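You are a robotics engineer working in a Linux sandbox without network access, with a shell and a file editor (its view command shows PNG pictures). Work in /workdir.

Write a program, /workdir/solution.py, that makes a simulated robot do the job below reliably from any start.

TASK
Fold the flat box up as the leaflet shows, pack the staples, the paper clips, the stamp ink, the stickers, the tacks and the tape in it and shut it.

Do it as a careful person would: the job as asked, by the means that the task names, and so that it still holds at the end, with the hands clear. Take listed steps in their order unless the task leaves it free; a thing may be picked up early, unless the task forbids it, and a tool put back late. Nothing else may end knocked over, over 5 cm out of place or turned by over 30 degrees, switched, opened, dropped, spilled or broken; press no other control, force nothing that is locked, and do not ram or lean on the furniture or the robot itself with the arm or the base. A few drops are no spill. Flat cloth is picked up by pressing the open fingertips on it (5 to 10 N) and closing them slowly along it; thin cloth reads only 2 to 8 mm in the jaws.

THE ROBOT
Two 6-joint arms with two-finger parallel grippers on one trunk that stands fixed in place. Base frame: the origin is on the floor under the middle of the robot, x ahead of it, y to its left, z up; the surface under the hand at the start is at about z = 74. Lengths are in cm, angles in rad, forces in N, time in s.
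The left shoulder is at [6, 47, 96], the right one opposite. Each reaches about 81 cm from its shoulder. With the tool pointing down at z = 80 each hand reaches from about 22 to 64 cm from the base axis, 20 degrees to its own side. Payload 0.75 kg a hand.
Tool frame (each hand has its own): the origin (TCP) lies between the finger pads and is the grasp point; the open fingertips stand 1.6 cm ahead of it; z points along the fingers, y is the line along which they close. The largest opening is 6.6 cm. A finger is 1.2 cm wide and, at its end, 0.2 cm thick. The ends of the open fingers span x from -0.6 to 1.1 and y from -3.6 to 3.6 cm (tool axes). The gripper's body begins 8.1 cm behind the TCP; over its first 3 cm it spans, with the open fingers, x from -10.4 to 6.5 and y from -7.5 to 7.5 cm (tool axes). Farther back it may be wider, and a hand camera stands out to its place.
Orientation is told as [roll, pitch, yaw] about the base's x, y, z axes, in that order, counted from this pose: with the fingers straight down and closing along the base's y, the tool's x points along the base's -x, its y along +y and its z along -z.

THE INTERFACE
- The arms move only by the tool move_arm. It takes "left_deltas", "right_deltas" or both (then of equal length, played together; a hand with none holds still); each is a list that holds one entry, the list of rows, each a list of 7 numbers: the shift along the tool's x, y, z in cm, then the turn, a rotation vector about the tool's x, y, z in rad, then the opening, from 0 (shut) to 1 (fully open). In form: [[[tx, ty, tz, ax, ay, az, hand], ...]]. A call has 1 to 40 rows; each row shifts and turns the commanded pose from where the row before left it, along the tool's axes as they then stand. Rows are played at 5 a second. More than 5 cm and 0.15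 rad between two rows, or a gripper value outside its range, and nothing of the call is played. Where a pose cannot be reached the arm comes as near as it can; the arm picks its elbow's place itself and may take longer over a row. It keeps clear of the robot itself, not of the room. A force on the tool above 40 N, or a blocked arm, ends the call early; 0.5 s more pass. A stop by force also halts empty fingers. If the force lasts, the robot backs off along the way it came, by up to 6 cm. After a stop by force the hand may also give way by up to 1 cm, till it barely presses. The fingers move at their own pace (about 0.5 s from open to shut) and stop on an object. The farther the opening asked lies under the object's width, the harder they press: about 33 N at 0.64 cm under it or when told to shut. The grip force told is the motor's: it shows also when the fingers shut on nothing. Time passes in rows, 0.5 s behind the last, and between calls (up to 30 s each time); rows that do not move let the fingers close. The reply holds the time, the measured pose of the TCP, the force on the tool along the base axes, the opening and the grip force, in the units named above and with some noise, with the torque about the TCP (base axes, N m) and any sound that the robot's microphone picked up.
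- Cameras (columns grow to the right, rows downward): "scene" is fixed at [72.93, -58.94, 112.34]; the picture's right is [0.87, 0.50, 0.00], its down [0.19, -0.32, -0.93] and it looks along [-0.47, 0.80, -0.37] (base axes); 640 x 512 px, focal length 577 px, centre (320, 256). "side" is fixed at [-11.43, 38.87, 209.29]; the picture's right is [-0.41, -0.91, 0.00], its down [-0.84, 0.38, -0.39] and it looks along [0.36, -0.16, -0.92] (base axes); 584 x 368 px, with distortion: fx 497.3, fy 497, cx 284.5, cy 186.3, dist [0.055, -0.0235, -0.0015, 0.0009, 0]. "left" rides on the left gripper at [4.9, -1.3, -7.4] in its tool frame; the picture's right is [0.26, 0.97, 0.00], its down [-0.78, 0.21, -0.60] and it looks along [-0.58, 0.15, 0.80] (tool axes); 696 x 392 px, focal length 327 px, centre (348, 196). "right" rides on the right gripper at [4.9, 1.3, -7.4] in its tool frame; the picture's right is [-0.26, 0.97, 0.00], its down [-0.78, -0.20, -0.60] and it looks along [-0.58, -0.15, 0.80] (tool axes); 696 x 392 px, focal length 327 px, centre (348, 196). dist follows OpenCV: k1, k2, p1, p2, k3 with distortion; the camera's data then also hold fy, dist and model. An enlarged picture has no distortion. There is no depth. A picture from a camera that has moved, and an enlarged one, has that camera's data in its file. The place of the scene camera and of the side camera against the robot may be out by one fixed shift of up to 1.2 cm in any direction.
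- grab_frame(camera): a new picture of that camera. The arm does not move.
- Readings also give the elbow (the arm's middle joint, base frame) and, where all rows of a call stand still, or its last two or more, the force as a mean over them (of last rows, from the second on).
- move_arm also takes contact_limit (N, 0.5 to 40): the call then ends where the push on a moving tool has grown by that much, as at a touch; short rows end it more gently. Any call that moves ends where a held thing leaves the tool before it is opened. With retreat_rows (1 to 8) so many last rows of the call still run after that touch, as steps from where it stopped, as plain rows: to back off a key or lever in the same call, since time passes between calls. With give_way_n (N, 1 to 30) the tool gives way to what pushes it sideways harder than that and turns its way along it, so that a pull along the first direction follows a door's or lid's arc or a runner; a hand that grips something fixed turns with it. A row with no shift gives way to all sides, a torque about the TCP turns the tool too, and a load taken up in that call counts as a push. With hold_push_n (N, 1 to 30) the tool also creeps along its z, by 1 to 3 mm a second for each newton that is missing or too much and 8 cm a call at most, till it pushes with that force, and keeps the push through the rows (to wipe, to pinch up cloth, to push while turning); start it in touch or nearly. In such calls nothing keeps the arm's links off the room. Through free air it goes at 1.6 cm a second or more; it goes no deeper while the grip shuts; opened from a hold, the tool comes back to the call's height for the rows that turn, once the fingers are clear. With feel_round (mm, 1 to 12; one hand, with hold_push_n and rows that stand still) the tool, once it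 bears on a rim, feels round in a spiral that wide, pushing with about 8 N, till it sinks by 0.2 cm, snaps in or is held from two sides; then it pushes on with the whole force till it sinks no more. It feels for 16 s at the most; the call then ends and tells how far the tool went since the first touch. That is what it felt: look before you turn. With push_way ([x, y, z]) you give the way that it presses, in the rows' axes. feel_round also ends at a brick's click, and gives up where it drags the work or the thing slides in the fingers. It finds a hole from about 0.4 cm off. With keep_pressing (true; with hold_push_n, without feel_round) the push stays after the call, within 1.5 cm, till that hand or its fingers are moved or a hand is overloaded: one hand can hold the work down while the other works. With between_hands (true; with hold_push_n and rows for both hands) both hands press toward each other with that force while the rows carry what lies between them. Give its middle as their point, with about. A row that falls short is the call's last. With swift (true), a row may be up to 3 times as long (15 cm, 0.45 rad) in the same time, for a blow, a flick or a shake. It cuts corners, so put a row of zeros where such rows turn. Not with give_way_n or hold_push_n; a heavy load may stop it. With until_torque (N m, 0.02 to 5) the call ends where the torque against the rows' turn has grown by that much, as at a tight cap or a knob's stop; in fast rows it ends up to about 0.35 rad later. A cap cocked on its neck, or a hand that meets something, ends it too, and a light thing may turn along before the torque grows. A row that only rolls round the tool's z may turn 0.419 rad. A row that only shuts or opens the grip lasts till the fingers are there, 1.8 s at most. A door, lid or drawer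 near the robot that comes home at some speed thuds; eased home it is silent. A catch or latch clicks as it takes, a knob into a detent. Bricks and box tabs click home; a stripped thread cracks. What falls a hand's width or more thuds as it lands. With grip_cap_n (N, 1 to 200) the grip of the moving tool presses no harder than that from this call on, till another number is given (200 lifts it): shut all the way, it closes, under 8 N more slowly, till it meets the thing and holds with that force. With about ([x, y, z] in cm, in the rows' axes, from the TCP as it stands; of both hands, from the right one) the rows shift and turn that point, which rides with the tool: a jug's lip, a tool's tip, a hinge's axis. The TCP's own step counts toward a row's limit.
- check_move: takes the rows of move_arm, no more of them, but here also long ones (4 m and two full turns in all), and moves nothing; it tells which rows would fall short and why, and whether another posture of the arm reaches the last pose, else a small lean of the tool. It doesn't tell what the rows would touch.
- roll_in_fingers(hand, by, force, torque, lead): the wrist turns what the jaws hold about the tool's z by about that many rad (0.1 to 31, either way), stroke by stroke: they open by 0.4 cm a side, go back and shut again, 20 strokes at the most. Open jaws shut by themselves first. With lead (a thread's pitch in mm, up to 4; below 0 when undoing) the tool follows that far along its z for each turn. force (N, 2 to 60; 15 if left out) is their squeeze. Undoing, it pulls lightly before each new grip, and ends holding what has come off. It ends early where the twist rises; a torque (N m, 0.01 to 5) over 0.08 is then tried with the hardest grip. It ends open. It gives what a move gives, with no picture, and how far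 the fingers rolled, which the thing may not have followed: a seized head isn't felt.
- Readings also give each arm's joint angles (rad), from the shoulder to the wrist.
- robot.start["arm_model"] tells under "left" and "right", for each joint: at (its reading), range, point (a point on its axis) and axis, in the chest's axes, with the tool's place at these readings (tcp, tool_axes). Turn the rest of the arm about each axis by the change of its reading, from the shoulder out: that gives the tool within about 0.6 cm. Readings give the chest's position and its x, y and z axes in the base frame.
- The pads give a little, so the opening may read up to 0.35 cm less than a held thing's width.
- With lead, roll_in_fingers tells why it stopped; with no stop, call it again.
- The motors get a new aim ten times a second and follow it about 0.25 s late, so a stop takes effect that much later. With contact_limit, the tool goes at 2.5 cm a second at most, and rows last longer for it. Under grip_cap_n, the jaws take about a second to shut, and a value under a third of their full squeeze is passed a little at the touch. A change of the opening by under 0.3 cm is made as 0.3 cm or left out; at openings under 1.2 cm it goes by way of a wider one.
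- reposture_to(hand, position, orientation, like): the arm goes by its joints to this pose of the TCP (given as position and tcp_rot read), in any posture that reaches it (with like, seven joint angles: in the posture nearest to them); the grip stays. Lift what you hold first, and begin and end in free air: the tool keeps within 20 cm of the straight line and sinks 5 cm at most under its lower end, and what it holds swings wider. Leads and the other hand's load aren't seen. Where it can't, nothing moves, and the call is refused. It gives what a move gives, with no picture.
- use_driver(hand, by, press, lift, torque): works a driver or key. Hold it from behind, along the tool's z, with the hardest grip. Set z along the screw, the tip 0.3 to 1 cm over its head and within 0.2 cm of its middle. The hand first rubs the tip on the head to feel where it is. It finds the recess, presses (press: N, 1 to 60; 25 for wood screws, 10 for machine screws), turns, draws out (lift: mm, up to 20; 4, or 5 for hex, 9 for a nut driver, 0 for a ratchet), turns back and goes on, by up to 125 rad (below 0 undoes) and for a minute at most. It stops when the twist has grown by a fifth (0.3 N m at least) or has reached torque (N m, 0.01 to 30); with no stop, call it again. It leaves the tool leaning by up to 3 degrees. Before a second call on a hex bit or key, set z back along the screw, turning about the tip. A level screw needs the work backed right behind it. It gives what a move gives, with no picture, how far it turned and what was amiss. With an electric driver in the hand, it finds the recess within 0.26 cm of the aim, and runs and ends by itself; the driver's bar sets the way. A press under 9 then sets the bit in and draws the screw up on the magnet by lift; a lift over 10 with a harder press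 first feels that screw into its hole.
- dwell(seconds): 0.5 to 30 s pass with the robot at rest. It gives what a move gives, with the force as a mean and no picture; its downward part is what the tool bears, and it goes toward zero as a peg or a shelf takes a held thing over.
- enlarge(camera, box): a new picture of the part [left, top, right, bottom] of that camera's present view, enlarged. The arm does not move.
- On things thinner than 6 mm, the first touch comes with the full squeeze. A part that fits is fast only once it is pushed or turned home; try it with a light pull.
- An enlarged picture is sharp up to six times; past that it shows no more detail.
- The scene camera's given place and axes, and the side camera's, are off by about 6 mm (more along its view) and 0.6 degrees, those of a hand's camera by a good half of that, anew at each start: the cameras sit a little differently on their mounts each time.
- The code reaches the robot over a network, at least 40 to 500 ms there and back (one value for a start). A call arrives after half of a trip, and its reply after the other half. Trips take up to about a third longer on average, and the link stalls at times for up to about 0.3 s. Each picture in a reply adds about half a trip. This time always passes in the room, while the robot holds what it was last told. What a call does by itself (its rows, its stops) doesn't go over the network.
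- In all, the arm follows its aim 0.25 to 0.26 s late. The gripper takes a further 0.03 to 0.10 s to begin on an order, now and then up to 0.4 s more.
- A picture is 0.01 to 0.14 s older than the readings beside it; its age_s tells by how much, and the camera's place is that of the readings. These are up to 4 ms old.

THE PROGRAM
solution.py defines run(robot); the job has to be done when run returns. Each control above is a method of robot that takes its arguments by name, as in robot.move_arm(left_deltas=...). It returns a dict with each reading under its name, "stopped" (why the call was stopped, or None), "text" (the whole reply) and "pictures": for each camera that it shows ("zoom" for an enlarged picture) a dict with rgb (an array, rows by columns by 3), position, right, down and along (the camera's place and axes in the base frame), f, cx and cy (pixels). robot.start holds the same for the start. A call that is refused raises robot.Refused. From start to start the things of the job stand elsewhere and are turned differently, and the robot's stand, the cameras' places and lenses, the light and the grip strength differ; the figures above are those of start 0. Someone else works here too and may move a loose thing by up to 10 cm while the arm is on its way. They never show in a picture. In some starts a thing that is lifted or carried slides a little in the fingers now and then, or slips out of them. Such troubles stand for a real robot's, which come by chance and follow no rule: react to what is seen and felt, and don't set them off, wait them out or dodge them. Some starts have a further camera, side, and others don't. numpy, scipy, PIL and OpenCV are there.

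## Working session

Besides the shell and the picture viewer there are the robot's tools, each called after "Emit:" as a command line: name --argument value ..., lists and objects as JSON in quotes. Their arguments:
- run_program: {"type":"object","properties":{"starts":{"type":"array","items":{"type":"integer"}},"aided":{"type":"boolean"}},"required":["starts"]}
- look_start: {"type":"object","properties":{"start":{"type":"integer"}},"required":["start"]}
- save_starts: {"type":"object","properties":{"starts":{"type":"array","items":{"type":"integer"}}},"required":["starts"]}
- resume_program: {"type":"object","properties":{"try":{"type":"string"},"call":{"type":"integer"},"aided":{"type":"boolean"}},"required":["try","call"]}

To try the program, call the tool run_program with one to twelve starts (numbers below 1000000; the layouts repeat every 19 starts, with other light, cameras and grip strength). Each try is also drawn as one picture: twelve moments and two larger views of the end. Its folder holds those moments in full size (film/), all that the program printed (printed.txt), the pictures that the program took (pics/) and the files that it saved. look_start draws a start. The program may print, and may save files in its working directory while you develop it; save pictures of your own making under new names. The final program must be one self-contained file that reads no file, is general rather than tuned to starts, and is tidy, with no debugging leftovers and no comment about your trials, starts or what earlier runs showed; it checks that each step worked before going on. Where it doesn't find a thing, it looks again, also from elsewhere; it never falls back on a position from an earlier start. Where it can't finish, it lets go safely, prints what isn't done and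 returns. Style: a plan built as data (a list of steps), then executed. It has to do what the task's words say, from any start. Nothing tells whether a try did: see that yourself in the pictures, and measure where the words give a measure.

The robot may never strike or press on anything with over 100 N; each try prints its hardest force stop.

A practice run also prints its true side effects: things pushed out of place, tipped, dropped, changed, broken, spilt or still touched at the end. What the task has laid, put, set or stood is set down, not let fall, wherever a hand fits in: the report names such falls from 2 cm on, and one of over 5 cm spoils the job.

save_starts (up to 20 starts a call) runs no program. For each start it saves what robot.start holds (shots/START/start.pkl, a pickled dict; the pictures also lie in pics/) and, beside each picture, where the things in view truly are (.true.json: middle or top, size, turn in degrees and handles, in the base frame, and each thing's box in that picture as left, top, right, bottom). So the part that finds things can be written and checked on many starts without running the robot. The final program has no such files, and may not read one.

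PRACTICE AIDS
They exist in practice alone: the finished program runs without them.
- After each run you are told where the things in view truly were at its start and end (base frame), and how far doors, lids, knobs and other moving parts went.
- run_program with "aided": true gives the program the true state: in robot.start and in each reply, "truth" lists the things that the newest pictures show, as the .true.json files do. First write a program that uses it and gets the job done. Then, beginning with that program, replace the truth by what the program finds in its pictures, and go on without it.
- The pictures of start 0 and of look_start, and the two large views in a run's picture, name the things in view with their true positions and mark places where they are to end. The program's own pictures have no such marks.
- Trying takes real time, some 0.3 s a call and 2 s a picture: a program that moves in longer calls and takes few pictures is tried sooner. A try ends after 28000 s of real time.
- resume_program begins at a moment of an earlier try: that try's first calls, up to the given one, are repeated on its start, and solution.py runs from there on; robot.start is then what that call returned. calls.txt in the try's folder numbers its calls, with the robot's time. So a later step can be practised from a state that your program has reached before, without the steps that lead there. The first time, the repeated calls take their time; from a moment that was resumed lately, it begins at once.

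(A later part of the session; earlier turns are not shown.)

Emit:
run_program --starts '[14,7,3,13,0,9,2,18]' --aided true

```text
start 14: the program ran to its end; ended at 1875 s after 1060 calls; force stops 1, the hardest at 47 N; side effects: none; picture: runs/116_start14/film.png
truly, at the start (base frame, cm): flat box middle [28.2, 28.9, 74.1], turned -18.0 degrees; staples middle [40.4, -17.6, 75.3], turned 46.0 degrees; flat box inside top [28.3, 29.1, 74.3], turned -18.0 degrees; paper clips middle [46.8, -11.6, 75.4], turned 39.0 degrees; stamp ink middle [35.1, -11.8, 75.7], turned 45.0 degrees; stickers middle [41.5, -5.9, 75.3], turned 41.0 degrees; tacks middle [29.8, -6.1, 75.4], turned 48.0 degrees; tape middle [36.2, -0.1, 75.3], turned 40.0 degrees; flat box right side middle [40.4, 25.0, 74.1], turned to 0.0 degrees (shut 90.0, open 0.0); flat box right front ear middle [36.9, 14.3, 74.1], turned to -0.0 degrees (shut 90.0, open 0.0); flat box front wall middle [24.7, 18.1, 74.1], turned to -0.0 degrees (shut 90.0, open 0.0); flat box wall top middle [23.8, 15.3, 74.1], turned to -0.0 degrees (shut 90.0, open 0.0); flat box inner wall middle [22.9, 12.5, 74.1], turned to -0.0 degrees (shut 90.0, open 0.0); flat box right back ear middle [43.9, 35.7, 74.1], turned to 0.0 degrees (shut 90.0, open 0.0); flat box leaflet middle [58.7, 34.9, 87.3], turned -95.0 degrees; flat box back wall middle [31.7, 39.7, 74.1], turned to -0.0 degrees (shut 90.0, open 0.0)
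truly, at the end (base frame, cm): flat box middle [31.1, 21.3, 74.1], turned -6.0 degrees; staples middle [36.6, 17.8, 75.2], turned 175.0 degrees; flat box inside top [31.1, 21.5, 74.3], turned -6.0 degrees; paper clips middle [25.5, 19.4, 75.3], turned -5.0 degrees; stamp ink middle [31.5, 24.8, 75.6], turned 175.0 degrees; stickers middle [36.4, 23.4, 75.2], turned 83.0 degrees; tacks middle [26.6, 24.9, 75.3], turned -5.0 degrees; tape middle [30.8, 19.4, 75.2], turned 100.0 degrees; flat box back wall middle [32.0, 30.0, 76.8], turned to 88.4 degrees (shut 90.0, open 0.0); flat box right back ear middle [39.2, 28.9, 76.8], turned to 89.5 degrees (shut 90.0, open 0.0); flat box lid middle [31.2, 22.0, 79.1], turned to 93.9 degrees (shut 90.0, open 0.0); flat box left lid wing middle [21.8, 22.7, 77.1], turned to 97.8 degrees (shut 90.0, open 0.0); flat box left side middle [21.0, 22.4, 76.8], turned to 89.6 degrees (shut 90.0, open 0.0); flat box right lid wing middle [40.6, 20.8, 77.1], turned to 96.4 degrees (shut 90.0, open 0.0); flat box leaflet middle [59.0, 35.1, 87.3], turned -95.0 degrees; flat box right side middle [41.2, 20.3, 76.8], turned to 89.6 degrees (shut 90.0, open 0.0)
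truly, parts that move: flat box right side turns from 90 (shut) to 0 (open) degrees: 0 at the start, 0 to 146.3 on the way, 89.6 at the end; flat box right front ear turns from 90 (shut) to 0 (open) degrees: -0 at the start, -23.8 to 149.3 on the way, 89.6 at the end; flat box front wall turns from 90 (shut) to 0 (open) degrees: -0 at the start, -0.2 to 90.6 on the way, 89.6 at the end; flat box wall top turns from 90 (shut) to 0 (open) degrees: -0 at the start, -0.1 to 98.9 on the way, 79.8 at the end; flat box inner wall turns from 90 (shut) to 0 (open) degrees: -0 at the start, -0.1 to 109.7 on the way, 99.3 at the end; flat box right back ear turns from 90 (shut) to 0 (open) degrees: 0 at the start, -24.1 to 146.7 on the way, 89.5 at the end; flat box back wall turns from 90 (shut) to 0 (open) degrees: -0 at the start, -1.2 to 90.5 on the way, 88.4 at the end; flat box left side turns from 90 (shut) to 0 (open) degrees: 0 at the start, 0 to 153.1 on the way, 89.6 at the end

start 7: the program ran to its end; ended at 589 s after 336 calls; force stops 0; side effects: none; picture: runs/116_start7/film.png
truly, at the start (base frame, cm): flat box middle [26.5, 5.1, 74.1], turned 13.0 degrees; staples middle [35.6, -34.9, 75.3], turned 5.0 degrees; flat box inside top [26.5, 5.3, 74.3], turned 13.0 degrees; paper clips middle [44.4, -34.5, 75.4], turned -2.0 degrees; stamp ink middle [35.3, -27.1, 75.7], turned 4.0 degrees; stickers middle [44.1, -26.7, 75.3], turned 0.0 degrees; tacks middle [35.0, -19.3, 75.4], turned 7.0 degrees; tape middle [43.8, -18.9, 75.3], turned -1.0 degrees; flat box front wall middle [29.0, -5.9, 74.1], turned to -0.0 degrees (shut 90.0, open 0.0); flat box wall top middle [29.6, -8.8, 74.1], turned to -0.0 degrees (shut 90.0, open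 0.0); flat box inner wall middle [30.3, -11.7, 74.1], turned to -0.0 degrees (shut 90.0, open 0.0); flat box right front ear middle [41.5, -3.1, 74.1], turned to -0.0 degrees (shut 90.0, open 0.0); flat box right side middle [39.0, 7.9, 74.1], turned to 0.0 degrees (shut 90.0, open 0.0); flat box left front ear middle [16.5, -8.6, 74.1], turned to -0.0 degrees (shut 90.0, open 0.0); flat box left side middle [14.0, 2.3, 74.1], turned to 0.0 degrees (shut 90.0, open 0.0); flat box back wall middle [24.0, 16.2, 74.1], turned to -0.0 degrees (shut 90.0, open 0.0)
truly, at the end (base frame, cm): flat box middle [39.8, 44.1, 74.1], turned -34.0 degrees; staples middle [35.6, -34.9, 75.3], turned 5.0 degrees; flat box inside top [39.9, 44.3, 74.3], turned -34.0 degrees; paper clips middle [44.4, -34.5, 75.4], turned -2.0 degrees; stamp ink middle [35.3, -27.1, 75.7], turned 4.0 degrees; stickers middle [44.1, -26.7, 75.3], turned 0.0 degrees; tacks middle [35.0, -19.3, 75.4], turned 7.0 degrees; tape middle [43.8, -18.9, 75.3], turned -1.0 degrees; flat box left front ear middle [24.1, 41.9, 76.9], turned to -37.2 degrees (shut 90.0, open 0.0); flat box left side middle [31.5, 49.7, 76.8], turned to 91.9 degrees (shut 90.0, open 0.0); grey goods tray middle [39.7, -26.9, 74.6], turned 2.0 degrees; flat box front wall middle [33.5, 34.7, 74.2], turned to 0.1 degrees (shut 90.0, open 0.0); flat box wall top middle [31.9, 32.2, 74.2], turned to 0.0 degrees (shut 90.0, open 0.0); flat box right front ear middle [43.3, 28.6, 76.8], turned to -25.5 degrees (shut 90.0, open 0.0); flat box inner wall middle [30.2, 29.8, 74.2], turned to -0.0 degrees (shut 90.0, open 0.0); flat box right side middle [48.3, 38.5, 76.8], turned to 88.7 degrees (shut 90.0, open 0.0)
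truly, parts that move: flat box front wall turns from 90 (shut) to 0 (open) degrees: -0 at the start, -0 to 0.3 on the way, 0.1 at the end; flat box wall top turns from 90 (shut) to 0 (open) degrees: -0 at the start, -0 to 0.1 on the way, 0 at the end; flat box inner wall turns from 90 (shut) to 0 (open) degrees: -0 at the start, -0 to -0 on the way, -0 at the end; flat box right front ear turns from 90 (shut) to 0 (open) degrees: -0 at the start, -51.5 to 0.2 on the way, -25.5 at the end; flat box right side turns from 90 (shut) to 0 (open) degrees: 0 at the start, 0 to 152.8 on the way, 88.7 at the end; flat box left front ear turns from 90 (shut) to 0 (open) degrees: -0 at the start, -70.8 to 0.3 on the way, -37.2 at the end; flat box left side turns from 90 (shut) to 0 (open) degrees: 0 at the start, 0 to 158.1 on the way, 91.9 at the end; flat box back wall turns from 90 (shut) to 0 (open) degrees: -0 at the start, -0.3 to 0.9 on the way, 0 at the end

start 3: the program ran to its end; ended at 1184 s after 575 calls; force stops 0; side effects: none; picture: runs/116_start3/film.png
truly, at the start (base frame, cm): flat box middle [31.6, 20.8, 74.1], turned -1.0 degrees; staples middle [37.9, -10.6, 75.3], turned -121.0 degrees; flat box inside top [31.6, 21.0, 74.3], turned -1.0 degrees; paper clips middle [33.0, -17.8, 75.4], turned -128.0 degrees; stamp ink middle [44.4, -14.9, 75.7], turned -122.0 degrees; stickers middle [39.5, -22.2, 75.3], turned -126.0 degrees; tacks middle [50.9, -19.3, 75.4], turned -119.0 degrees; tape middle [45.9, -26.6, 75.3], turned -127.0 degrees; grey goods tray middle [41.9, -18.6, 74.6], turned -124.0 degrees; flat box inner wall middle [31.4, 3.5, 74.1], turned to -0.0 degrees (shut 90.0, open 0.0); flat box wall top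 middle [31.4, 6.5, 74.1], turned to -0.0 degrees (shut 90.0, open 0.0); flat box front wall middle [31.5, 9.5, 74.1], turned to -0.0 degrees (shut 90.0, open 0.0); flat box left front ear middle [18.7, 9.7, 74.1], turned to -0.0 degrees (shut 90.0, open 0.0); flat box right front ear middle [44.3, 9.4, 74.1], turned to -0.0 degrees (shut 90.0, open 0.0); flat box left side middle [18.8, 20.9, 74.1], turned to 0.0 degrees (shut 90.0, open 0.0); flat box right side middle [44.4, 20.6, 74.1], turned to 0.0 degrees (shut 90.0, open 0.0)
truly, at the end (base frame, cm): flat box middle [57.8, 59.1, 74.2], turned 62.0 degrees; staples middle [37.9, -10.6, 75.3], turned -121.0 degrees; flat box inside top [57.7, 59.2, 74.3], turned 62.0 degrees; paper clips middle [33.0, -17.8, 75.4], turned -128.0 degrees; stamp ink middle [44.4, -14.9, 75.7], turned -122.0 degrees; stickers middle [39.5, -22.2, 75.3], turned -126.0 degrees; tacks middle [50.9, -19.3, 75.4], turned -119.0 degrees; tape middle [45.9, -26.6, 75.3], turned -127.0 degrees; grey goods tray middle [41.9, -18.6, 74.6], turned -124.0 degrees; flat box left lid wing middle [32.6, 59.3, 74.9], turned to 21.6 degrees (shut 90.0, open 0.0); flat box left back ear middle [46.9, 56.7, 76.8], turned to 85.0 degrees (shut 90.0, open 0.0); flat box left side middle [53.1, 50.1, 76.8], turned to 89.8 degrees (shut 90.0, open 0.0); flat box leaflet middle [62.6, 23.1, 87.3], turned -85.0 degrees; flat box left front ear middle [61.9, 48.8, 76.8], turned to 89.6 degrees (shut 90.0, open 0.0); flat box back wall middle [47.8, 64.4, 74.2], turned to -0.0 degrees (shut 90.0, open 0.0); flat box lid middle [38.3, 69.4, 74.1], turned to 0.0 degrees (shut 90.0, open 0.0)
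truly, parts that move: flat box inner wall turns from 90 (shut) to 0 (open) degrees: -0 at the start, -0 to 110.3 on the way, 99.4 at the end; flat box wall top turns from 90 (shut) to 0 (open) degrees: -0 at the start, -0 to 100 on the way, 79.7 at the end; flat box front wall turns from 90 (shut) to 0 (open) degrees: -0 at the start, -0.3 to 90.9 on the way, 89.6 at the end; flat box left front ear turns from 90 (shut) to 0 (open) degrees: -0 at the start, -39.9 to 146.4 on the way, 89.6 at the end; flat box right front ear turns from 90 (shut) to 0 (open) degrees: -0 at the start, -59.4 to 143.9 on the way, 89.6 at the end; flat box left side turns from 90 (shut) to 0 (open) degrees: 0 at the start, 0 to 149.7 on the way, 89.8 at the end; flat box right side turns from 90 (shut) to 0 (open) degrees: 0 at the start, 0 to 155.2 on the way, 90 at the end; flat box back wall turns from 90 (shut) to 0 (open) degrees: -0 at the start, -3.3 to 0.8 on the way, -0 at the end

start 13: the program ran to its end; ended at 1394 s after 655 calls; force stops 0; side effects: flat box is still touched; flat box lid is still touched; flat box right dust is still touched; flat box does not stay where it was left; picture: runs/116_start13/film.png
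truly, at the start (base frame, cm): flat box middle [52.1, 31.9, 74.1], turned 21.0 degrees; staples middle [60.8, -20.1, 75.3], turned 78.0 degrees; flat box inside top [52.1, 32.1, 74.3], turned 21.0 degrees; paper clips middle [63.2, -11.6, 75.4], turned 71.0 degrees; stamp ink middle [53.3, -18.0, 75.7], turned 77.0 degrees; stickers middle [55.6, -9.5, 75.3], turned 73.0 degrees; tacks middle [45.8, -16.0, 75.4], turned 80.0 degrees; tape middle [48.1, -7.5, 75.3], turned 72.0 degrees; flat box left side middle [40.1, 27.4, 74.1], turned to 0.0 degrees (shut 90.0, open 0.0); flat box left front ear middle [44.2, 16.9, 74.1], turned to -0.0 degrees (shut 90.0, open 0.0); flat box left back ear middle [36.1, 37.9, 74.1], turned to 0.0 degrees (shut 90.0, open 0.0); flat box front wall middle [56.2, 21.4, 74.1], turned to -0.0 degrees (shut 90.0, open 0.0); flat box wall top middle [57.2, 18.6, 74.1], turned to -0.0 degrees (shut 90.0, open 0.0); flat box inner wall middle [58.3, 15.8, 74.1], turned to -0.0 degrees (shut 90.0, open 0.0); flat box back wall middle [48.1, 42.5, 74.1], turned to -0.0 degrees (shut 90.0, open 0.0); flat box left lid wing middle [33.1, 48.7, 74.1], turned to 0.0 degrees (shut 90.0, open 0.0)
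truly, at the end (base frame, cm): flat box middle [8.2, 43.8, 110.5], turned -77.0 degrees; staples middle [60.8, -20.1, 75.3], turned 78.0 degrees; flat box inside top [8.4, 43.7, 110.5], turned -77.0 degrees; paper clips middle [63.2, -11.6, 75.4], turned 71.0 degrees; stamp ink middle [53.3, -18.0, 75.7], turned 77.0 degrees; stickers middle [55.6, -9.5, 75.3], turned 73.0 degrees; tacks middle [45.8, -16.0, 75.4], turned 80.0 degrees; tape middle [48.1, -7.5, 75.3], turned 72.0 degrees; flat box right lid wing middle [31.4, 41.6, 101.1], turned to 23.5 degrees (shut 90.0, open 0.0); flat box lid middle [30.0, 47.2, 111.1], turned to 8.6 degrees (shut 90.0, open 0.0); flat box lid flap middle [40.3, 47.6, 112.1], turned to 0.3 degrees (shut 90.0, open 0.0); flat box right back ear middle [18.0, 40.6, 104.9], turned to 82.6 degrees (shut 90.0, open 0.0); flat box back wall middle [19.2, 46.5, 110.4], turned to 5.8 degrees (shut 90.0, open 0.0); flat box left lid wing middle [29.4, 49.4, 120.6], turned to 95.3 degrees (shut 90.0, open 0.0); flat box left back ear middle [16.7, 46.8, 118.0], turned to 80.2 degrees (shut 90.0, open 0.0); flat box right side middle [9.9, 37.2, 102.4], turned to 88.7 degrees (shut 90.0, open 0.0)
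truly, parts that move: flat box left side turns from 90 (shut) to 0 (open) degrees: 0 at the start, 0 to 147 on the way, 89.7 at the end; flat box left front ear turns from 90 (shut) to 0 (open) degrees: -0 at the start, -28.3 to 147.2 on the way, 89.6 at the end; flat box left back ear turns from 90 (shut) to 0 (open) degrees: 0 at the start, -28.3 to 145.3 on the way, 80.2 at the end; flat box front wall turns from 90 (shut) to 0 (open) degrees: -0 at the start, -0.2 to 90.7 on the way, 89.6 at the end; flat box wall top turns from 90 (shut) to 0 (open) degrees: -0 at the start, -0.1 to 99.9 on the way, 79.9 at the end; flat box inner wall turns from 90 (shut) to 0 (open) degrees: -0 at the start, -0 to 110.9 on the way, 99.2 at the end; flat box back wall turns from 90 (shut) to 0 (open) degrees: -0 at the start, -2.8 to 6 on the way, 5.8 at the end; flat box left lid wing turns from 90 (shut) to 0 (open) degrees: 0 at the start, 0 to 160.3 on the way, 95.3 at the end

start 0: the program ran to its end; ended at 1951 s after 1066 calls; force stops 0; side effects: none; picture: runs/116_start0/film.png
truly, at the start (base frame, cm): flat box middle [36.0, 30.8, 74.1], turned -7.0 degrees; staples middle [36.6, -4.2, 75.3], turned -112.0 degrees; flat box inside top [36.0, 30.9, 74.3], turned -7.0 degrees; paper clips middle [32.8, -12.1, 75.4], turned -119.0 degrees; stamp ink middle [43.6, -7.5, 75.7], turned -113.0 degrees; stickers middle [39.9, -15.5, 75.3], turned -117.0 degrees; tacks middle [50.7, -10.9, 75.4], turned -110.0 degrees; tape middle [46.9, -18.8, 75.3], turned -118.0 degrees; flat box inner wall middle [33.8, 13.7, 74.1], turned to -0.0 degrees (shut 90.0, open 0.0); flat box wall top middle [34.1, 16.6, 74.1], turned to -0.0 degrees (shut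 90.0, open 0.0); flat box front wall middle [34.5, 19.5, 74.1], turned to -0.0 degrees (shut 90.0, open 0.0); flat box left front ear middle [21.8, 21.2, 74.1], turned to -0.0 degrees (shut 90.0, open 0.0); flat box right front ear middle [47.2, 18.0, 74.1], turned to -0.0 degrees (shut 90.0, open 0.0); grey goods tray middle [41.7, -11.5, 74.6], turned -115.0 degrees; flat box left side middle [23.2, 32.4, 74.1], turned to 0.0 degrees (shut 90.0, open 0.0); flat box right side middle [48.7, 29.1, 74.1], turned to 0.0 degrees (shut 90.0, open 0.0)
truly, at the end (base frame, cm): flat box middle [36.9, 15.1, 74.1], turned 4.0 degrees; staples middle [42.7, 12.6, 75.2], turned -177.0 degrees; flat box inside top [36.9, 15.3, 74.3], turned 4.0 degrees; paper clips middle [31.5, 12.8, 75.3], turned -177.0 degrees; stamp ink middle [36.5, 18.2, 75.6], turned -177.0 degrees; stickers middle [42.6, 17.7, 75.2], turned -86.0 degrees; tacks middle [30.8, 18.1, 75.3], turned 3.0 degrees; tape middle [37.4, 12.8, 75.2], turned -91.0 degrees; flat box back wall middle [36.3, 23.9, 76.8], turned to 87.9 degrees (shut 90.0, open 0.0); flat box left back ear middle [29.1, 23.0, 76.8], turned to 89.5 degrees (shut 90.0, open 0.0); flat box right back ear middle [43.6, 23.9, 76.8], turned to 89.5 degrees (shut 90.0, open 0.0); flat box lid middle [36.8, 15.8, 79.1], turned to 94.4 degrees (shut 90.0, open 0.0); flat box left lid wing middle [27.4, 15.0, 77.1], turned to 95.6 degrees (shut 90.0, open 0.0); grey goods tray middle [41.7, -11.5, 74.6], turned -115.0 degrees; flat box left side middle [26.7, 14.5, 76.8], turned to 89.7 degrees (shut 90.0, open 0.0); flat box right lid wing middle [46.4, 16.2, 77.0], turned to 93.3 degrees (shut 90.0, open 0.0)
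truly, parts that move: flat box inner wall turns from 90 (shut) to 0 (open) degrees: -0 at the start, -0 to 109.4 on the way, 97.7 at the end; flat box wall top turns from 90 (shut) to 0 (open) degrees: -0 at the start, -0.1 to 100.3 on the way, 81.4 at the end; flat box front wall turns from 90 (shut) to 0 (open) degrees: -0 at the start, -1.7 to 90.6 on the way, 89.5 at the end; flat box left front ear turns from 90 (shut) to 0 (open) degrees: -0 at the start, -41.9 to 151.1 on the way, 89.6 at the end; flat box right front ear turns from 90 (shut) to 0 (open) degrees: -0 at the start, -59.6 to 153.3 on the way, 89.6 at the end; flat box left side turns from 90 (shut) to 0 (open) degrees: 0 at the start, 0 to 150.3 on the way, 89.7 at the end; flat box right side turns from 90 (shut) to 0 (open) degrees: 0 at the start, 0 to 155.1 on the way, 89.7 at the end; flat box left back ear turns from 90 (shut) to 0 (open) degrees: 0 at the start, -41.9 to 150.1 on the way, 89.5 at the end

start 9: the program ran to its end; ended at 1832 s after 1042 calls; force stops 1, the hardest at 43 N; side effects: none; picture: runs/116_start9/film.png
truly, at the start (base frame, cm): flat box middle [31.2, 30.9, 74.1], turned 18.0 degrees; staples middle [32.9, -6.7, 75.3], turned -47.0 degrees; flat box inside top [31.2, 31.1, 74.3], turned 18.0 degrees; paper clips middle [38.6, -13.4, 75.4], turned -54.0 degrees; stamp ink middle [38.8, -1.6, 75.7], turned -48.0 degrees; stickers middle [44.5, -8.3, 75.3], turned -52.0 degrees; tacks middle [44.8, 3.4, 75.4], turned -45.0 degrees; tape middle [50.5, -3.3, 75.3], turned -53.0 degrees; flat box front wall middle [34.7, 20.1, 74.1], turned to -0.0 degrees (shut 90.0, open 0.0); flat box wall top middle [35.6, 17.3, 74.1], turned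 to -0.0 degrees (shut 90.0, open 0.0); flat box inner wall middle [36.5, 14.5, 74.1], turned to -0.0 degrees (shut 90.0, open 0.0); grey goods tray middle [41.7, -5.0, 74.6], turned -50.0 degrees; flat box right front ear middle [46.9, 24.2, 74.1], turned to -0.0 degrees (shut 90.0, open 0.0); flat box left front ear middle [22.5, 16.3, 74.1], turned to -0.0 degrees (shut 90.0, open 0.0); flat box right side middle [43.4, 34.9, 74.1], turned to 0.0 degrees (shut 90.0, open 0.0); flat box left side middle [19.0, 27.0, 74.1], turned to 0.0 degrees (shut 90.0, open 0.0)
truly, at the end (base frame, cm): flat box middle [36.6, 18.7, 74.1], turned 9.0 degrees; staples middle [42.1, 16.2, 75.2], turned 6.0 degrees; flat box inside top [36.6, 18.9, 74.3], turned 9.0 degrees; paper clips middle [31.7, 15.5, 75.3], turned 9.0 degrees; stamp ink middle [36.3, 22.0, 75.6], turned -171.0 degrees; stickers middle [41.9, 22.3, 75.2], turned 98.0 degrees; tacks middle [30.4, 20.9, 75.3], turned 10.0 degrees; tape middle [37.2, 16.7, 75.2], turned -28.0 degrees; flat box back wall middle [35.2, 27.4, 76.8], turned to 87.7 degrees (shut 90.0, open 0.0); flat box left back ear middle [28.1, 25.8, 76.8], turned to 89.5 degrees (shut 90.0, open 0.0); flat box right back ear middle [42.4, 28.1, 76.8], turned to 89.5 degrees (shut 90.0, open 0.0); flat box lid middle [36.5, 19.4, 79.2], turned to 94.0 degrees (shut 90.0, open 0.0); flat box left lid wing middle [27.1, 17.6, 77.1], turned to 93.7 degrees (shut 90.0, open 0.0); flat box left side middle [26.6, 17.1, 76.8], turned to 90.0 degrees (shut 90.0, open 0.0); flat box right lid wing middle [45.8, 20.7, 77.1], turned to 97.0 degrees (shut 90.0, open 0.0); flat box leaflet middle [60.8, 38.1, 87.3], turned -92.0 degrees
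truly, parts that move: flat box front wall turns from 90 (shut) to 0 (open) degrees: -0 at the start, -0.2 to 90.5 on the way, 89.5 at the end; flat box wall top turns from 90 (shut) to 0 (open) degrees: -0 at the start, -0.2 to 97.2 on the way, 81.2 at the end; flat box inner wall turns from 90 (shut) to 0 (open) degrees: -0 at the start, -0 to 109.6 on the way, 98 at the end; flat box right front ear turns from 90 (shut) to 0 (open) degrees: -0 at the start, -55.2 to 149.2 on the way, 89.6 at the end; flat box left front ear turns from 90 (shut) to 0 (open) degrees: -0 at the start, -63.3 to 149.1 on the way, 89.6 at the end; flat box right side turns from 90 (shut) to 0 (open) degrees: 0 at the start, 0 to 153.8 on the way, 89.5 at the end; flat box left side turns from 90 (shut) to 0 (open) degrees: 0 at the start, 0 to 158 on the way, 90 at the end; flat box back wall turns from 90 (shut) to 0 (open) degrees: -0 at the start, -1.1 to 90.5 on the way, 87.7 at the end

start 2: the program ran to its end; ended at 608 s after 341 calls; force stops 0; side effects: none; picture: runs/116_start2/film.png
truly, at the start (base frame, cm): flat box middle [42.9, 16.9, 74.1], turned -11.0 degrees; staples middle [49.0, -31.4, 75.3], turned 63.0 degrees; flat box inside top [43.0, 17.1, 74.3], turned -11.0 degrees; paper clips middle [53.4, -23.8, 75.4], turned 56.0 degrees; stamp ink middle [42.3, -27.6, 75.7], turned 62.0 degrees; stickers middle [46.6, -19.9, 75.3], turned 58.0 degrees; tacks middle [35.5, -23.7, 75.4], turned 65.0 degrees; tape middle [39.9, -16.1, 75.3], turned 57.0 degrees; grey goods tray middle [44.5, -23.7, 74.6], turned 60.0 degrees; flat box left front ear middle [28.3, 8.2, 74.1], turned to -0.0 degrees (shut 90.0, open 0.0); flat box front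 wall middle [40.9, 5.8, 74.1], turned to -0.0 degrees (shut 90.0, open 0.0); flat box wall top middle [40.3, 2.8, 74.1], turned to -0.0 degrees (shut 90.0, open 0.0); flat box left side middle [30.3, 19.3, 74.1], turned to 0.0 degrees (shut 90.0, open 0.0); flat box inner wall middle [39.8, -0.1, 74.1], turned to -0.0 degrees (shut 90.0, open 0.0); flat box left back ear middle [32.4, 30.3, 74.1], turned to 0.0 degrees (shut 90.0, open 0.0); flat box right front ear middle [53.5, 3.5, 74.1], turned to -0.0 degrees (shut 90.0, open 0.0)
truly, at the end (base frame, cm): flat box middle [-16.4, 64.3, 4.3], turned 87.0 degrees; staples middle [49.0, -31.4, 75.3], turned 63.0 degrees; paper clips middle [53.4, -23.8, 75.4], turned 56.0 degrees; stamp ink middle [42.3, -27.6, 75.7], turned 62.0 degrees; stickers middle [46.6, -19.9, 75.3], turned 58.0 degrees; tacks middle [35.5, -23.7, 75.4], turned 65.0 degrees; tape middle [39.9, -16.1, 75.3], turned 57.0 degrees; grey goods tray middle [44.5, -23.7, 74.6], turned 60.0 degrees
truly, parts that move: flat box left front ear turns from 90 (shut) to 0 (open) degrees: -0 at the start, -0.2 to 0.2 on the way, -0.2 at the end; flat box front wall turns from 90 (shut) to 0 (open) degrees: -0 at the start, -0.3 to 2 on the way, -0.3 at the end; flat box wall top turns from 90 (shut) to 0 (open) degrees: -0 at the start, -0 to 0.8 on the way, 0.7 at the end; flat box left side turns from 90 (shut) to 0 (open) degrees: 0 at the start, 0 to 95.8 on the way, 42.2 at the end; flat box inner wall turns from 90 (shut) to 0 (open) degrees: -0 at the start, -0 to 0.6 on the way, 0.6 at the end; flat box left back ear turns from 90 (shut) to 0 (open) degrees: 0 at the start, -5.2 to 0.3 on the way, -5.2 at the end; flat box right front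 ear turns from 90 (shut) to 0 (open) degrees: -0 at the start, -41.7 to 0.2 on the way, -14.2 at the end; flat box left lid wing turns from 90 (shut) to 0 (open) degrees: 0 at the start, -3.6 to 1 on the way, -0.5 at the end

start 18: the program ran to its end; ended at 600 s after 354 calls; force stops 0; side effects: flat box on the floor; picture: runs/116_start18/film.png
truly, at the start (base frame, cm): flat box middle [47.1, 18.3, 74.1], turned -6.0 degrees; staples middle [69.9, -18.8, 75.3], turned 125.0 degrees; flat box inside top [47.1, 18.5, 74.3], turned -6.0 degrees; paper clips middle [65.2, -11.4, 75.4], turned 118.0 degrees; stamp ink middle [63.4, -23.0, 75.7], turned 124.0 degrees; stickers middle [58.6, -15.6, 75.3], turned 120.0 degrees; tacks middle [56.8, -27.2, 75.4], turned 127.0 degrees; tape middle [52.1, -19.8, 75.3], turned 119.0 degrees; flat box left front ear middle [33.3, 8.4, 74.1], turned to -0.0 degrees (shut 90.0, open 0.0); flat box left side middle [34.4, 19.6, 74.1], turned to 0.0 degrees (shut 90.0, open 0.0); grey goods tray middle [61.0, -19.3, 74.6], turned 122.0 degrees; flat box front wall middle [46.0, 7.1, 74.1], turned to -0.0 degrees (shut 90.0, open 0.0); flat box wall top middle [45.7, 4.1, 74.1], turned to -0.0 degrees (shut 90.0, open 0.0); flat box inner wall middle [45.4, 1.2, 74.1], turned to -0.0 degrees (shut 90.0, open 0.0); flat box left back ear middle [35.5, 30.8, 74.1], turned to 0.0 degrees (shut 90.0, open 0.0); flat box back wall middle [48.3, 29.6, 74.1], turned to -0.0 degrees (shut 90.0, open 0.0)
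truly, at the end (base frame, cm): flat box middle [29.6, 75.2, 1.9], turned 112.0 degrees; staples middle [69.9, -18.8, 75.3], turned 125.0 degrees; paper clips middle [65.2, -11.4, 75.4], turned 118.0 degrees; stamp ink middle [63.4, -23.0, 75.7], turned 124.0 degrees; stickers middle [58.6, -15.6, 75.3], turned 120.0 degrees; tacks middle [56.8, -27.2, 75.4], turned 127.0 degrees; tape middle [52.1, -19.8, 75.3], turned 119.0 degrees; grey goods tray middle [61.0, -19.3, 74.6], turned 122.0 degrees
truly, parts that move: flat box left front ear turns from 90 (shut) to 0 (open) degrees: -0 at the start, -0 to 0.3 on the way, 0 at the end; flat box left side turns from 90 (shut) to 0 (open) degrees: 0 at the start, 0 to 99.8 on the way, 54 at the end; flat box front wall turns from 90 (shut) to 0 (open) degrees: -0 at the start, -1.2 to 0.7 on the way, -1.2 at the end; flat box wall top turns from 90 (shut) to 0 (open) degrees: -0 at the start, -0.2 to 0.3 on the way, -0.2 at the end; flat box inner wall turns from 90 (shut) to 0 (open) degrees: -0 at the start, -0.1 to 0.4 on the way, -0.1 at the end; flat box left back ear turns from 90 (shut) to 0 (open) degrees: 0 at the start, -0.4 to 0.3 on the way, -0.4 at the end; flat box back wall turns from 90 (shut) to 0 (open) degrees: -0 at the start, -2.4 to 2.1 on the way, -1.7 at the end; flat box left lid wing turns from 90 (shut) to 0 (open) degrees: 0 at the start, 0 to 1.3 on the way, 1.3 at the end
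```

```bash
cd /workdir; for s in 7 2 18; do d=runs/116_start$s; echo; echo "=== $d"; cut -c1-420 $d/log.txt | grep -v '^\s*$' | tail -50; done
```

```text
=== runs/116_start7
#0 find flat box/0 misfits [0.32 0.32 0.94 0.46 0.48 0.58 0.3  0.44 0.37 0.39 0.42] [52, 47, 41, 136, 78, 71, 107, 95, 63, 87, 133]
#37 find flat box/1 27.0,5.0,13 gauge [ 0.51 -0.07 -0.17] 0.0  @37 
#37 find leaflet and/0 27.0,5.0,13 tray 0.65 39.0 -27.0 0
#47 find leaflet and/1 27.0,5.0,13 leaflet [49.1 16.4] yaw -2.3 lean 30 true [49.1 16.1] -92.0 true [ 40.2 -27. ] 2.0  @47 
#47 feel how high/0 27.0,5.0,13 touch before [0.36 0.28 0.16 0.22 0.3  0.17]
after [ 0.11 -0.   -0.04  0.05  0.1   0.  ] moved [ 0.01  0.    0.22 -0.08] mount [-0.18  0.22 -0.11] [ 0.13  0.11 -0.01] misfit 0.44 0.55
#98 feel how high/1 27.0,5.0,13 gauge [ 0.21 -0.07  0.05] -0.0  @98 
#98 feel how far/0 27.0,5.0,13 
#113 feel how far/1 27.0,5.0,13  @113 .
#116 right side/0 27.2,5.3,13 RS=0(0) 
  slide [27.22  5.26 12.62] -> [29.97  7.26  5.62] margin -0.5 -> 2.3
..
#128 right side/0 31.1,6.8,14 err=0.3,0.2,0.2 RS=0(0) | dz 0.2 o=6.6 F=10 a=0 h=-0.3 | shut o=5.6 F=13 a=0 h=-0.3 16 17 26 | tilt 52 o=5.0 F=26 a=49 h=-0.7
..
#148 right side/1 29.1,6.1,13 err=0.5,0.1,0.5 RS=24(24) | dz 0.2 o=6.5 F=14 a=24 h=-0.6 | shut o=5.9 F=10 a=24 h=-0.3 12 11 23 | tilt 87 o=4.4 F=23 a=75 h=-1.0
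..
#169 right side/2 27.7,5.7,12 err=0.4,0.0,0.4 RS=37(40) 
  slide [27.71  5.74 12.45] -> [30.71  8.74  9.45] margin 0.0 -> 2.8
...
#183 right side/2 30.7,8.4,12 err=0.2,0.3,0.3 RS=37(40) | dz 0.2 o=6.5 F=14 a=40 h=-0.2 21 23 20 | over 154 o=1.3 F=20 a=148 h=-0.2 | held o=1.2 F=25 a=153 h=-0.2 8 | back o=5.2 F=8 a=90 h=-0.2
..
#201 right side/3 30.2,8.4,12 RS=88(90)  @201 
#201 left side/0 30.2,8.4,12 LS=0 
  slide [30.22  8.35 11.63] -> [ 38.72  45.35 -35.37] margin -5.2 -> 3.6
.
#212 left side/0 38.6,45.3,-35 LS=0(0) | dz 0.1 o=6.6 F=14 a=0 h=0.0 | shut o=5.9 F=11 a=0 h=-0.1 30 15 13 | tilt None o=4.0 F=13 a=9 h=0.0
..
#232 left side/1 38.2,45.3,-35 LS=6(9) | dz 0.1 o=6.6 F=8 a=9 h=-0.2 | shut o=5.5 F=10 a=9 h=0.0 26 28 25 | tilt 51 o=4.9 F=25 a=61 h=-0.3
[0.87 0.37]..
#252 left side/2 38.3,45.1,-35 LS=29 | dz 0.2 o=6.6 F=8 a=31 h=-0.2 [0.85 0.59]..
#270 left side/3 39.3,44.7,-34 LS=27(32) | dz 0.1 o=6.6 F=8 a=31 h=0.0 | shut o=6.3 F=10 a=32 h=0.2 24 16 14 | tilt 103 o=3.6 F=13 a=106 h=0.2
[0.87 2.58]..
#290 left side/4 39.7,44.1,-34 LS=53(59) | dz 0.2 o=6.6 F=13 a=59 h=0.3 30 24 24 | over 154 o=1.6 F=24 a=155 h=0.6 | held o=1.4 F=24 a=158 h=0.6 11 | back o=5.2 F=11 a=92 h=0.4
..
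#309 left side/5 40.2,44.2,-34 LS=87(92)  @309 ..
#313 left front ear/0 40.1,44.2,-34 LFE=-35(-37) 
  !! TROUBLE there is no room for the hands
.
#318 left front ear/1 40.2,44.2,-34 LFE=-37(-37) 
  !! TROUBLE there is no room for the hands
.
#323 left front ear/2 40.2,44.2,-33 LFE=-38(-37) 
  !! TROUBLE there is no room for the hands
.
#328 left front ear/3 40.2,44.2,-34 LFE=-38(-37) 
  !! TROUBLE there is no room for the hands
.
#333 left front ear/4 40.2,44.2,-33 LFE=-38(-37) 
FAILED turn in the left front ear there is no room for the hands
t 589.1

=== runs/116_start2
 @0 
#0 find flat box/0 misfits [0.61 0.38 0.56 0.5  0.53 0.45 0.54 0.28 0.37 0.38 0.45 0.67] [107, 96, 114, 100, 176, 149, 161, 205, 136, 188, 78, 103]
#34 find flat box/1 42.5,16.9,-10 gauge [-0.42  0.02 -0.33] 0.4  @34 
#34 find leaflet and/0 42.5,16.9,-10 tray 0.71 44.0 -23.0 60
#44 find leaflet and/1 42.5,16.9,-10 leaflet [64.5 20.6] yaw 7.5 lean 30 true [64.5 21.1] -84.0 true [ 44.4 -23.7] 60.0  @44 
#44 feel how high/0 42.5,16.9,-10 touch before [0.19 0.08 0.06 0.11 0.26 0.12]
after [ 0.07 -0.04 -0.05  0.01  0.13  0.01] moved [-0.03  0.    0.18 -0.08] mount [0.04 0.12 0.05] [-0.07  0.01  0.26] misfit 0.46 0.48
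#96 feel how high/1 42.5,16.9,-10 gauge [-0.94 -0.07 -0.15] 0.3  @96 
#96 feel how far/0 42.5,16.9,-10 
#110 feel how far/1 42.5,16.9,-10  @110 .
#113 right side/0 42.9,17.2,-11 err=0.4,0.2,-0.1 RS=0(0) 
  slide [ 42.88  17.15 -10.59] -> [41.63 36.15  0.41] margin -inf -> 3.9
..
#125 right side/0 40.7,31.9,-15 err=0.6,0.1,-0.0 RS=0(0) | dz 0.1 o=6.5 F=18 a=0 h=-0.5 | shut o=6.3 F=15 a=0 h=-0.6 16 20 20 | tilt 57 o=5.0 F=23 a=52 h=-1.6
...
#146 right side/1 39.3,32.5,-15 err=0.6,0.2,-0.3 RS=25(25) | dz 0.1 o=6.5 F=16 a=24 h=-0.9 | shut o=6.4 F=14 a=24 h=-0.6 10 10 17 | tilt 99 o=4.3 F=17 a=77 h=-2.5
...
#167 right side/2 36.7,33.5,-16 err=0.5,0.2,-0.1 RS=37(41) | dz 0.1 o=6.6 F=16 a=40 h=-0.5 13 20 21 | over 154 o=1.4 F=21 a=147 h=-0.5 | held o=1.2 F=19 a=150 h=-0.6 7 | back o=5.2 F=7 a=88 h=-0.5
[0.78 0.26].
#183 right side/3 36.2,33.7,-17 err=0.6,0.0,-0.1 RS=85(88)  @183 .
#185 left side/0 36.2,33.8,-17 err=0.6,0.1,-0.2 LS=0(0) 
  slide [ 36.18  33.75 -17.14] -> [42.68 38.75 -3.14] margin -1.9 -> 3.6
..
#198 left side/0 42.6,38.8,-3 err=0.6,0.1,-0.2 LS=0(0) | dz 0.1 o=6.6 F=7 a=0 h=0.6 | shut o=5.3 F=10 a=0 h=0.7 22 25 20 | tilt 49 o=5.0 F=21 a=51 h=0.6
...[0.98 0.24][0.99 0.21]
#222 left side/1 42.3,38.8,-4 err=0.6,0.1,-0.3 LS=23(25) | dz 0.1 o=6.5 F=22 a=25 h=0.5 | shut o=5.6 F=13 a=25 h=0.9 20 25 23 | tilt 94 o=3.7 F=19 a=96 h=0.9
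[0.15 2.47][0.10 2.02][0.11 1.11][0.10 1.19][0.09 1.04][0.12 0.96]
  !! TROUBLE the box is not seen clearly
[0.09 2.38][0.05 1.60][0.05 2.09][0.06 2.20][0.08 2.63][0.06 2.71]
  !! TROUBLE the box is not seen clearly
[0.45 1.52][0.22 0.63][0.22 0.55][0.23 0.74][0.43 0.81][0.42 0.91]
  !! TROUBLE the box is not seen clearly
[0.38 0.70][0.16 1.01][0.24 0.56][0.31 0.78][0.42 0.60][0.38 0.62]
  !! TROUBLE the box is not seen clearly
[0.43 0.71][0.25 0.51][0.23 0.67][0.41 0.61][0.35 0.76][0.37 0.58]
  !! TROUBLE the box is not seen clearly
[0.16 3.57]<<#305 heard: thud>> [0.00 5.13][0.00 5.13][0.09 4.13][0.09 4.13][0.09 4.13]
  !! TROUBLE the box is not seen clearly
[0.00 5.13][0.00 5.13][0.00 5.13][0.16 1.30][0.15 0.77][0.00 5.13]
  !! TROUBLE the box is not seen clearly
[0.00 5.13][0.00 5.13][0.00 5.13][0.09 4.12][0.19 4.11][0.37 4.03]
  !! TROUBLE the box is not seen clearly
FAILED raise the left side the box is not seen clearly
t 607.5

=== runs/116_start18
 @0 
#0 find flat box/0 misfits [0.39 0.35 0.51 0.44 0.43 0.32 0.36 0.41 0.65 0.44 0.61 0.5 ] [125, 103, 90, 84, 170, 190, 141, 198, 145, 111, 122, 186]
#34 find flat box/1 47.6,19.1,-5 gauge [ 0.52  0.81 -0.18] 0.7  @34 
#34 find leaflet and/0 47.6,19.1,-5 tray 0.69 62.0 -18.0 123
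#44 find leaflet and/1 47.6,19.1,-5 leaflet [68.9 27.3] yaw 3.0 lean 30 true [69.2 27.7] -88.0 true [ 62.  -18.3] 122.0  @44 
#44 feel how high/0 47.6,19.1,-5 touch before [ 0.25  0.1  -0.18  0.02  0.02 -0.07]
after [ 0.13 -0.05 -0.11  0.08  0.05 -0.03] moved [-0.03 -0.08  0.06 -0.04] mount [ 0.22  0.29 -0.23] [ 0.48 -0.12 -0.38] misfit 0.45 0.45
#97 feel how high/1 47.6,19.0,-5 gauge [-0.    0.73 -0.12] 1.0  @97 
#97 feel how far/0 47.6,19.0,-5 
#113 feel how far/1 47.6,19.0,-5  @113 .
#116 right side/0 48.1,19.2,-5 err=0.5,0.1,-0.4 RS=0(0) 
  slide [48.14 19.15 -5.28] -> [42.89 40.15 -3.28] margin -inf -> 3.7
..
#128 right side/0 44.4,34.8,-10 err=0.6,0.0,-0.3 RS=0(0) | dz 0.1 o=6.6 F=16 a=0 h=-0.4 | shut o=6.1 F=17 a=0 h=-0.6 14 19 26 | tilt None o=3.9 F=24 a=10 h=-1.1
..
#146 right side/1 43.1,35.0,-10 err=0.5,0.1,-0.6 RS=12(10) | dz -0.0 o=6.6 F=20 a=10 h=-0.5 | shut o=6.0 F=21 a=10 h=-0.4 15 18 26 | tilt 55 o=5.0 F=26 a=61 h=-1.3
..
#164 right side/2 41.9,35.4,-10 err=0.7,0.0,-0.6 RS=35(31) | dz 0.1 o=6.6 F=16 a=30 h=-1.0 14 21 <<#175 stopped in row 3 (left hand): the held thing left the tool>> {left read-aim [ 2.2  -0.41  2.72] F [0.5, 0.2, 1.1]} {right read-aim [-0.38  0.04 -0.57] F [-0.7, 0.9, 0.3]} <<#176 stopped in row 1 (left hand): the held thing left the tool>> {left read-aim [ 2.24 -0.36  2.74] F [-0.1, -0.5, 0.2]} {right read-aim [-0.3
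{drift left [ 0.    0.41 -0.3 ]} ..
#186 right side/3 40.6,35.6,-11 err=0.6,-0.1,-0.6 RS=82(85) | dz 0.0 o=6.4 F=24 a=85 h=-0.6 23 26 | over 159 o=3.1 F=26 a=150 h=-0.6 | held o=3.1 F=22 a=155 h=-0.6 20 | back o=6.2 F=20 a=92 h=-0.8
.
#202 right side/4 39.9,35.6,-12 err=0.6,0.0,-0.3 RS=89(92)  @202 
#202 left side/0 39.9,35.6,-12 err=0.6,0.0,-0.3 LS=0(0) 
  slide [ 39.87  35.64 -11.69] -> [43.62 38.64 -8.69] margin -0.2 -> 3.3
..
#215 left side/0 43.8,38.8,-9 err=0.6,-0.0,-0.6 LS=0(0) | dz 0.0 o=6.5 F=27 a=0 h=0.6 | shut o=5.6 F=18 a=0 h=0.6 25 27 24 | tilt 52 o=5.0 F=24 a=53 h=0.2
...
#236 left side/1 42.4,38.6,-11 err=0.8,0.0,-0.3 LS=22(25) | dz 0.1 o=6.5 F=19 a=25 h=0.6 | shut o=5.8 F=13 a=25 h=0.9 22 23 20 | tilt 98 o=3.7 F=20 a=100 h=0.9
[0.08 1.99]<<#253 heard: thud>> [0.01 4.17][0.16 2.54][0.10 3.32][0.11 3.27][0.11 3.27]
  !! TROUBLE the box is not seen clearly
[0.00 5.13][0.14 2.84][0.15 2.58][0.11 3.21][0.10 3.43][0.10 3.26]
  !! TROUBLE the box is not seen clearly
[0.00 5.13][0.14 2.89][0.15 2.58][0.11 3.51][0.11 3.20][0.11 3.27]
  !! TROUBLE the box is not seen clearly
[0.00 5.13][0.23 3.28][0.15 2.56][0.11 3.25][0.11 3.25][0.11 3.26]
  !! TROUBLE the box is not seen clearly
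[0.00 5.13][0.24 3.27][0.16 2.59][0.10 3.20][0.11 3.20][0.11 3.23]
  !! TROUBLE the box is not seen clearly
[0.00 5.13][0.24 3.27][0.14 2.61][0.11 3.25][0.11 3.23][0.11 3.21]
  !! TROUBLE the box is not seen clearly
[0.00 5.13][0.14 2.88][0.17 2.61][0.11 3.24][0.11 3.26][0.11 3.26]
  !! TROUBLE the box is not seen clearly
[0.00 5.13][0.14 3.48][0.16 2.55][0.10 3.50][0.11 3.26][0.11 3.20]
  !! TROUBLE the box is not seen clearly
FAILED raise the left side the box is not seen clearly
t 599.8
```

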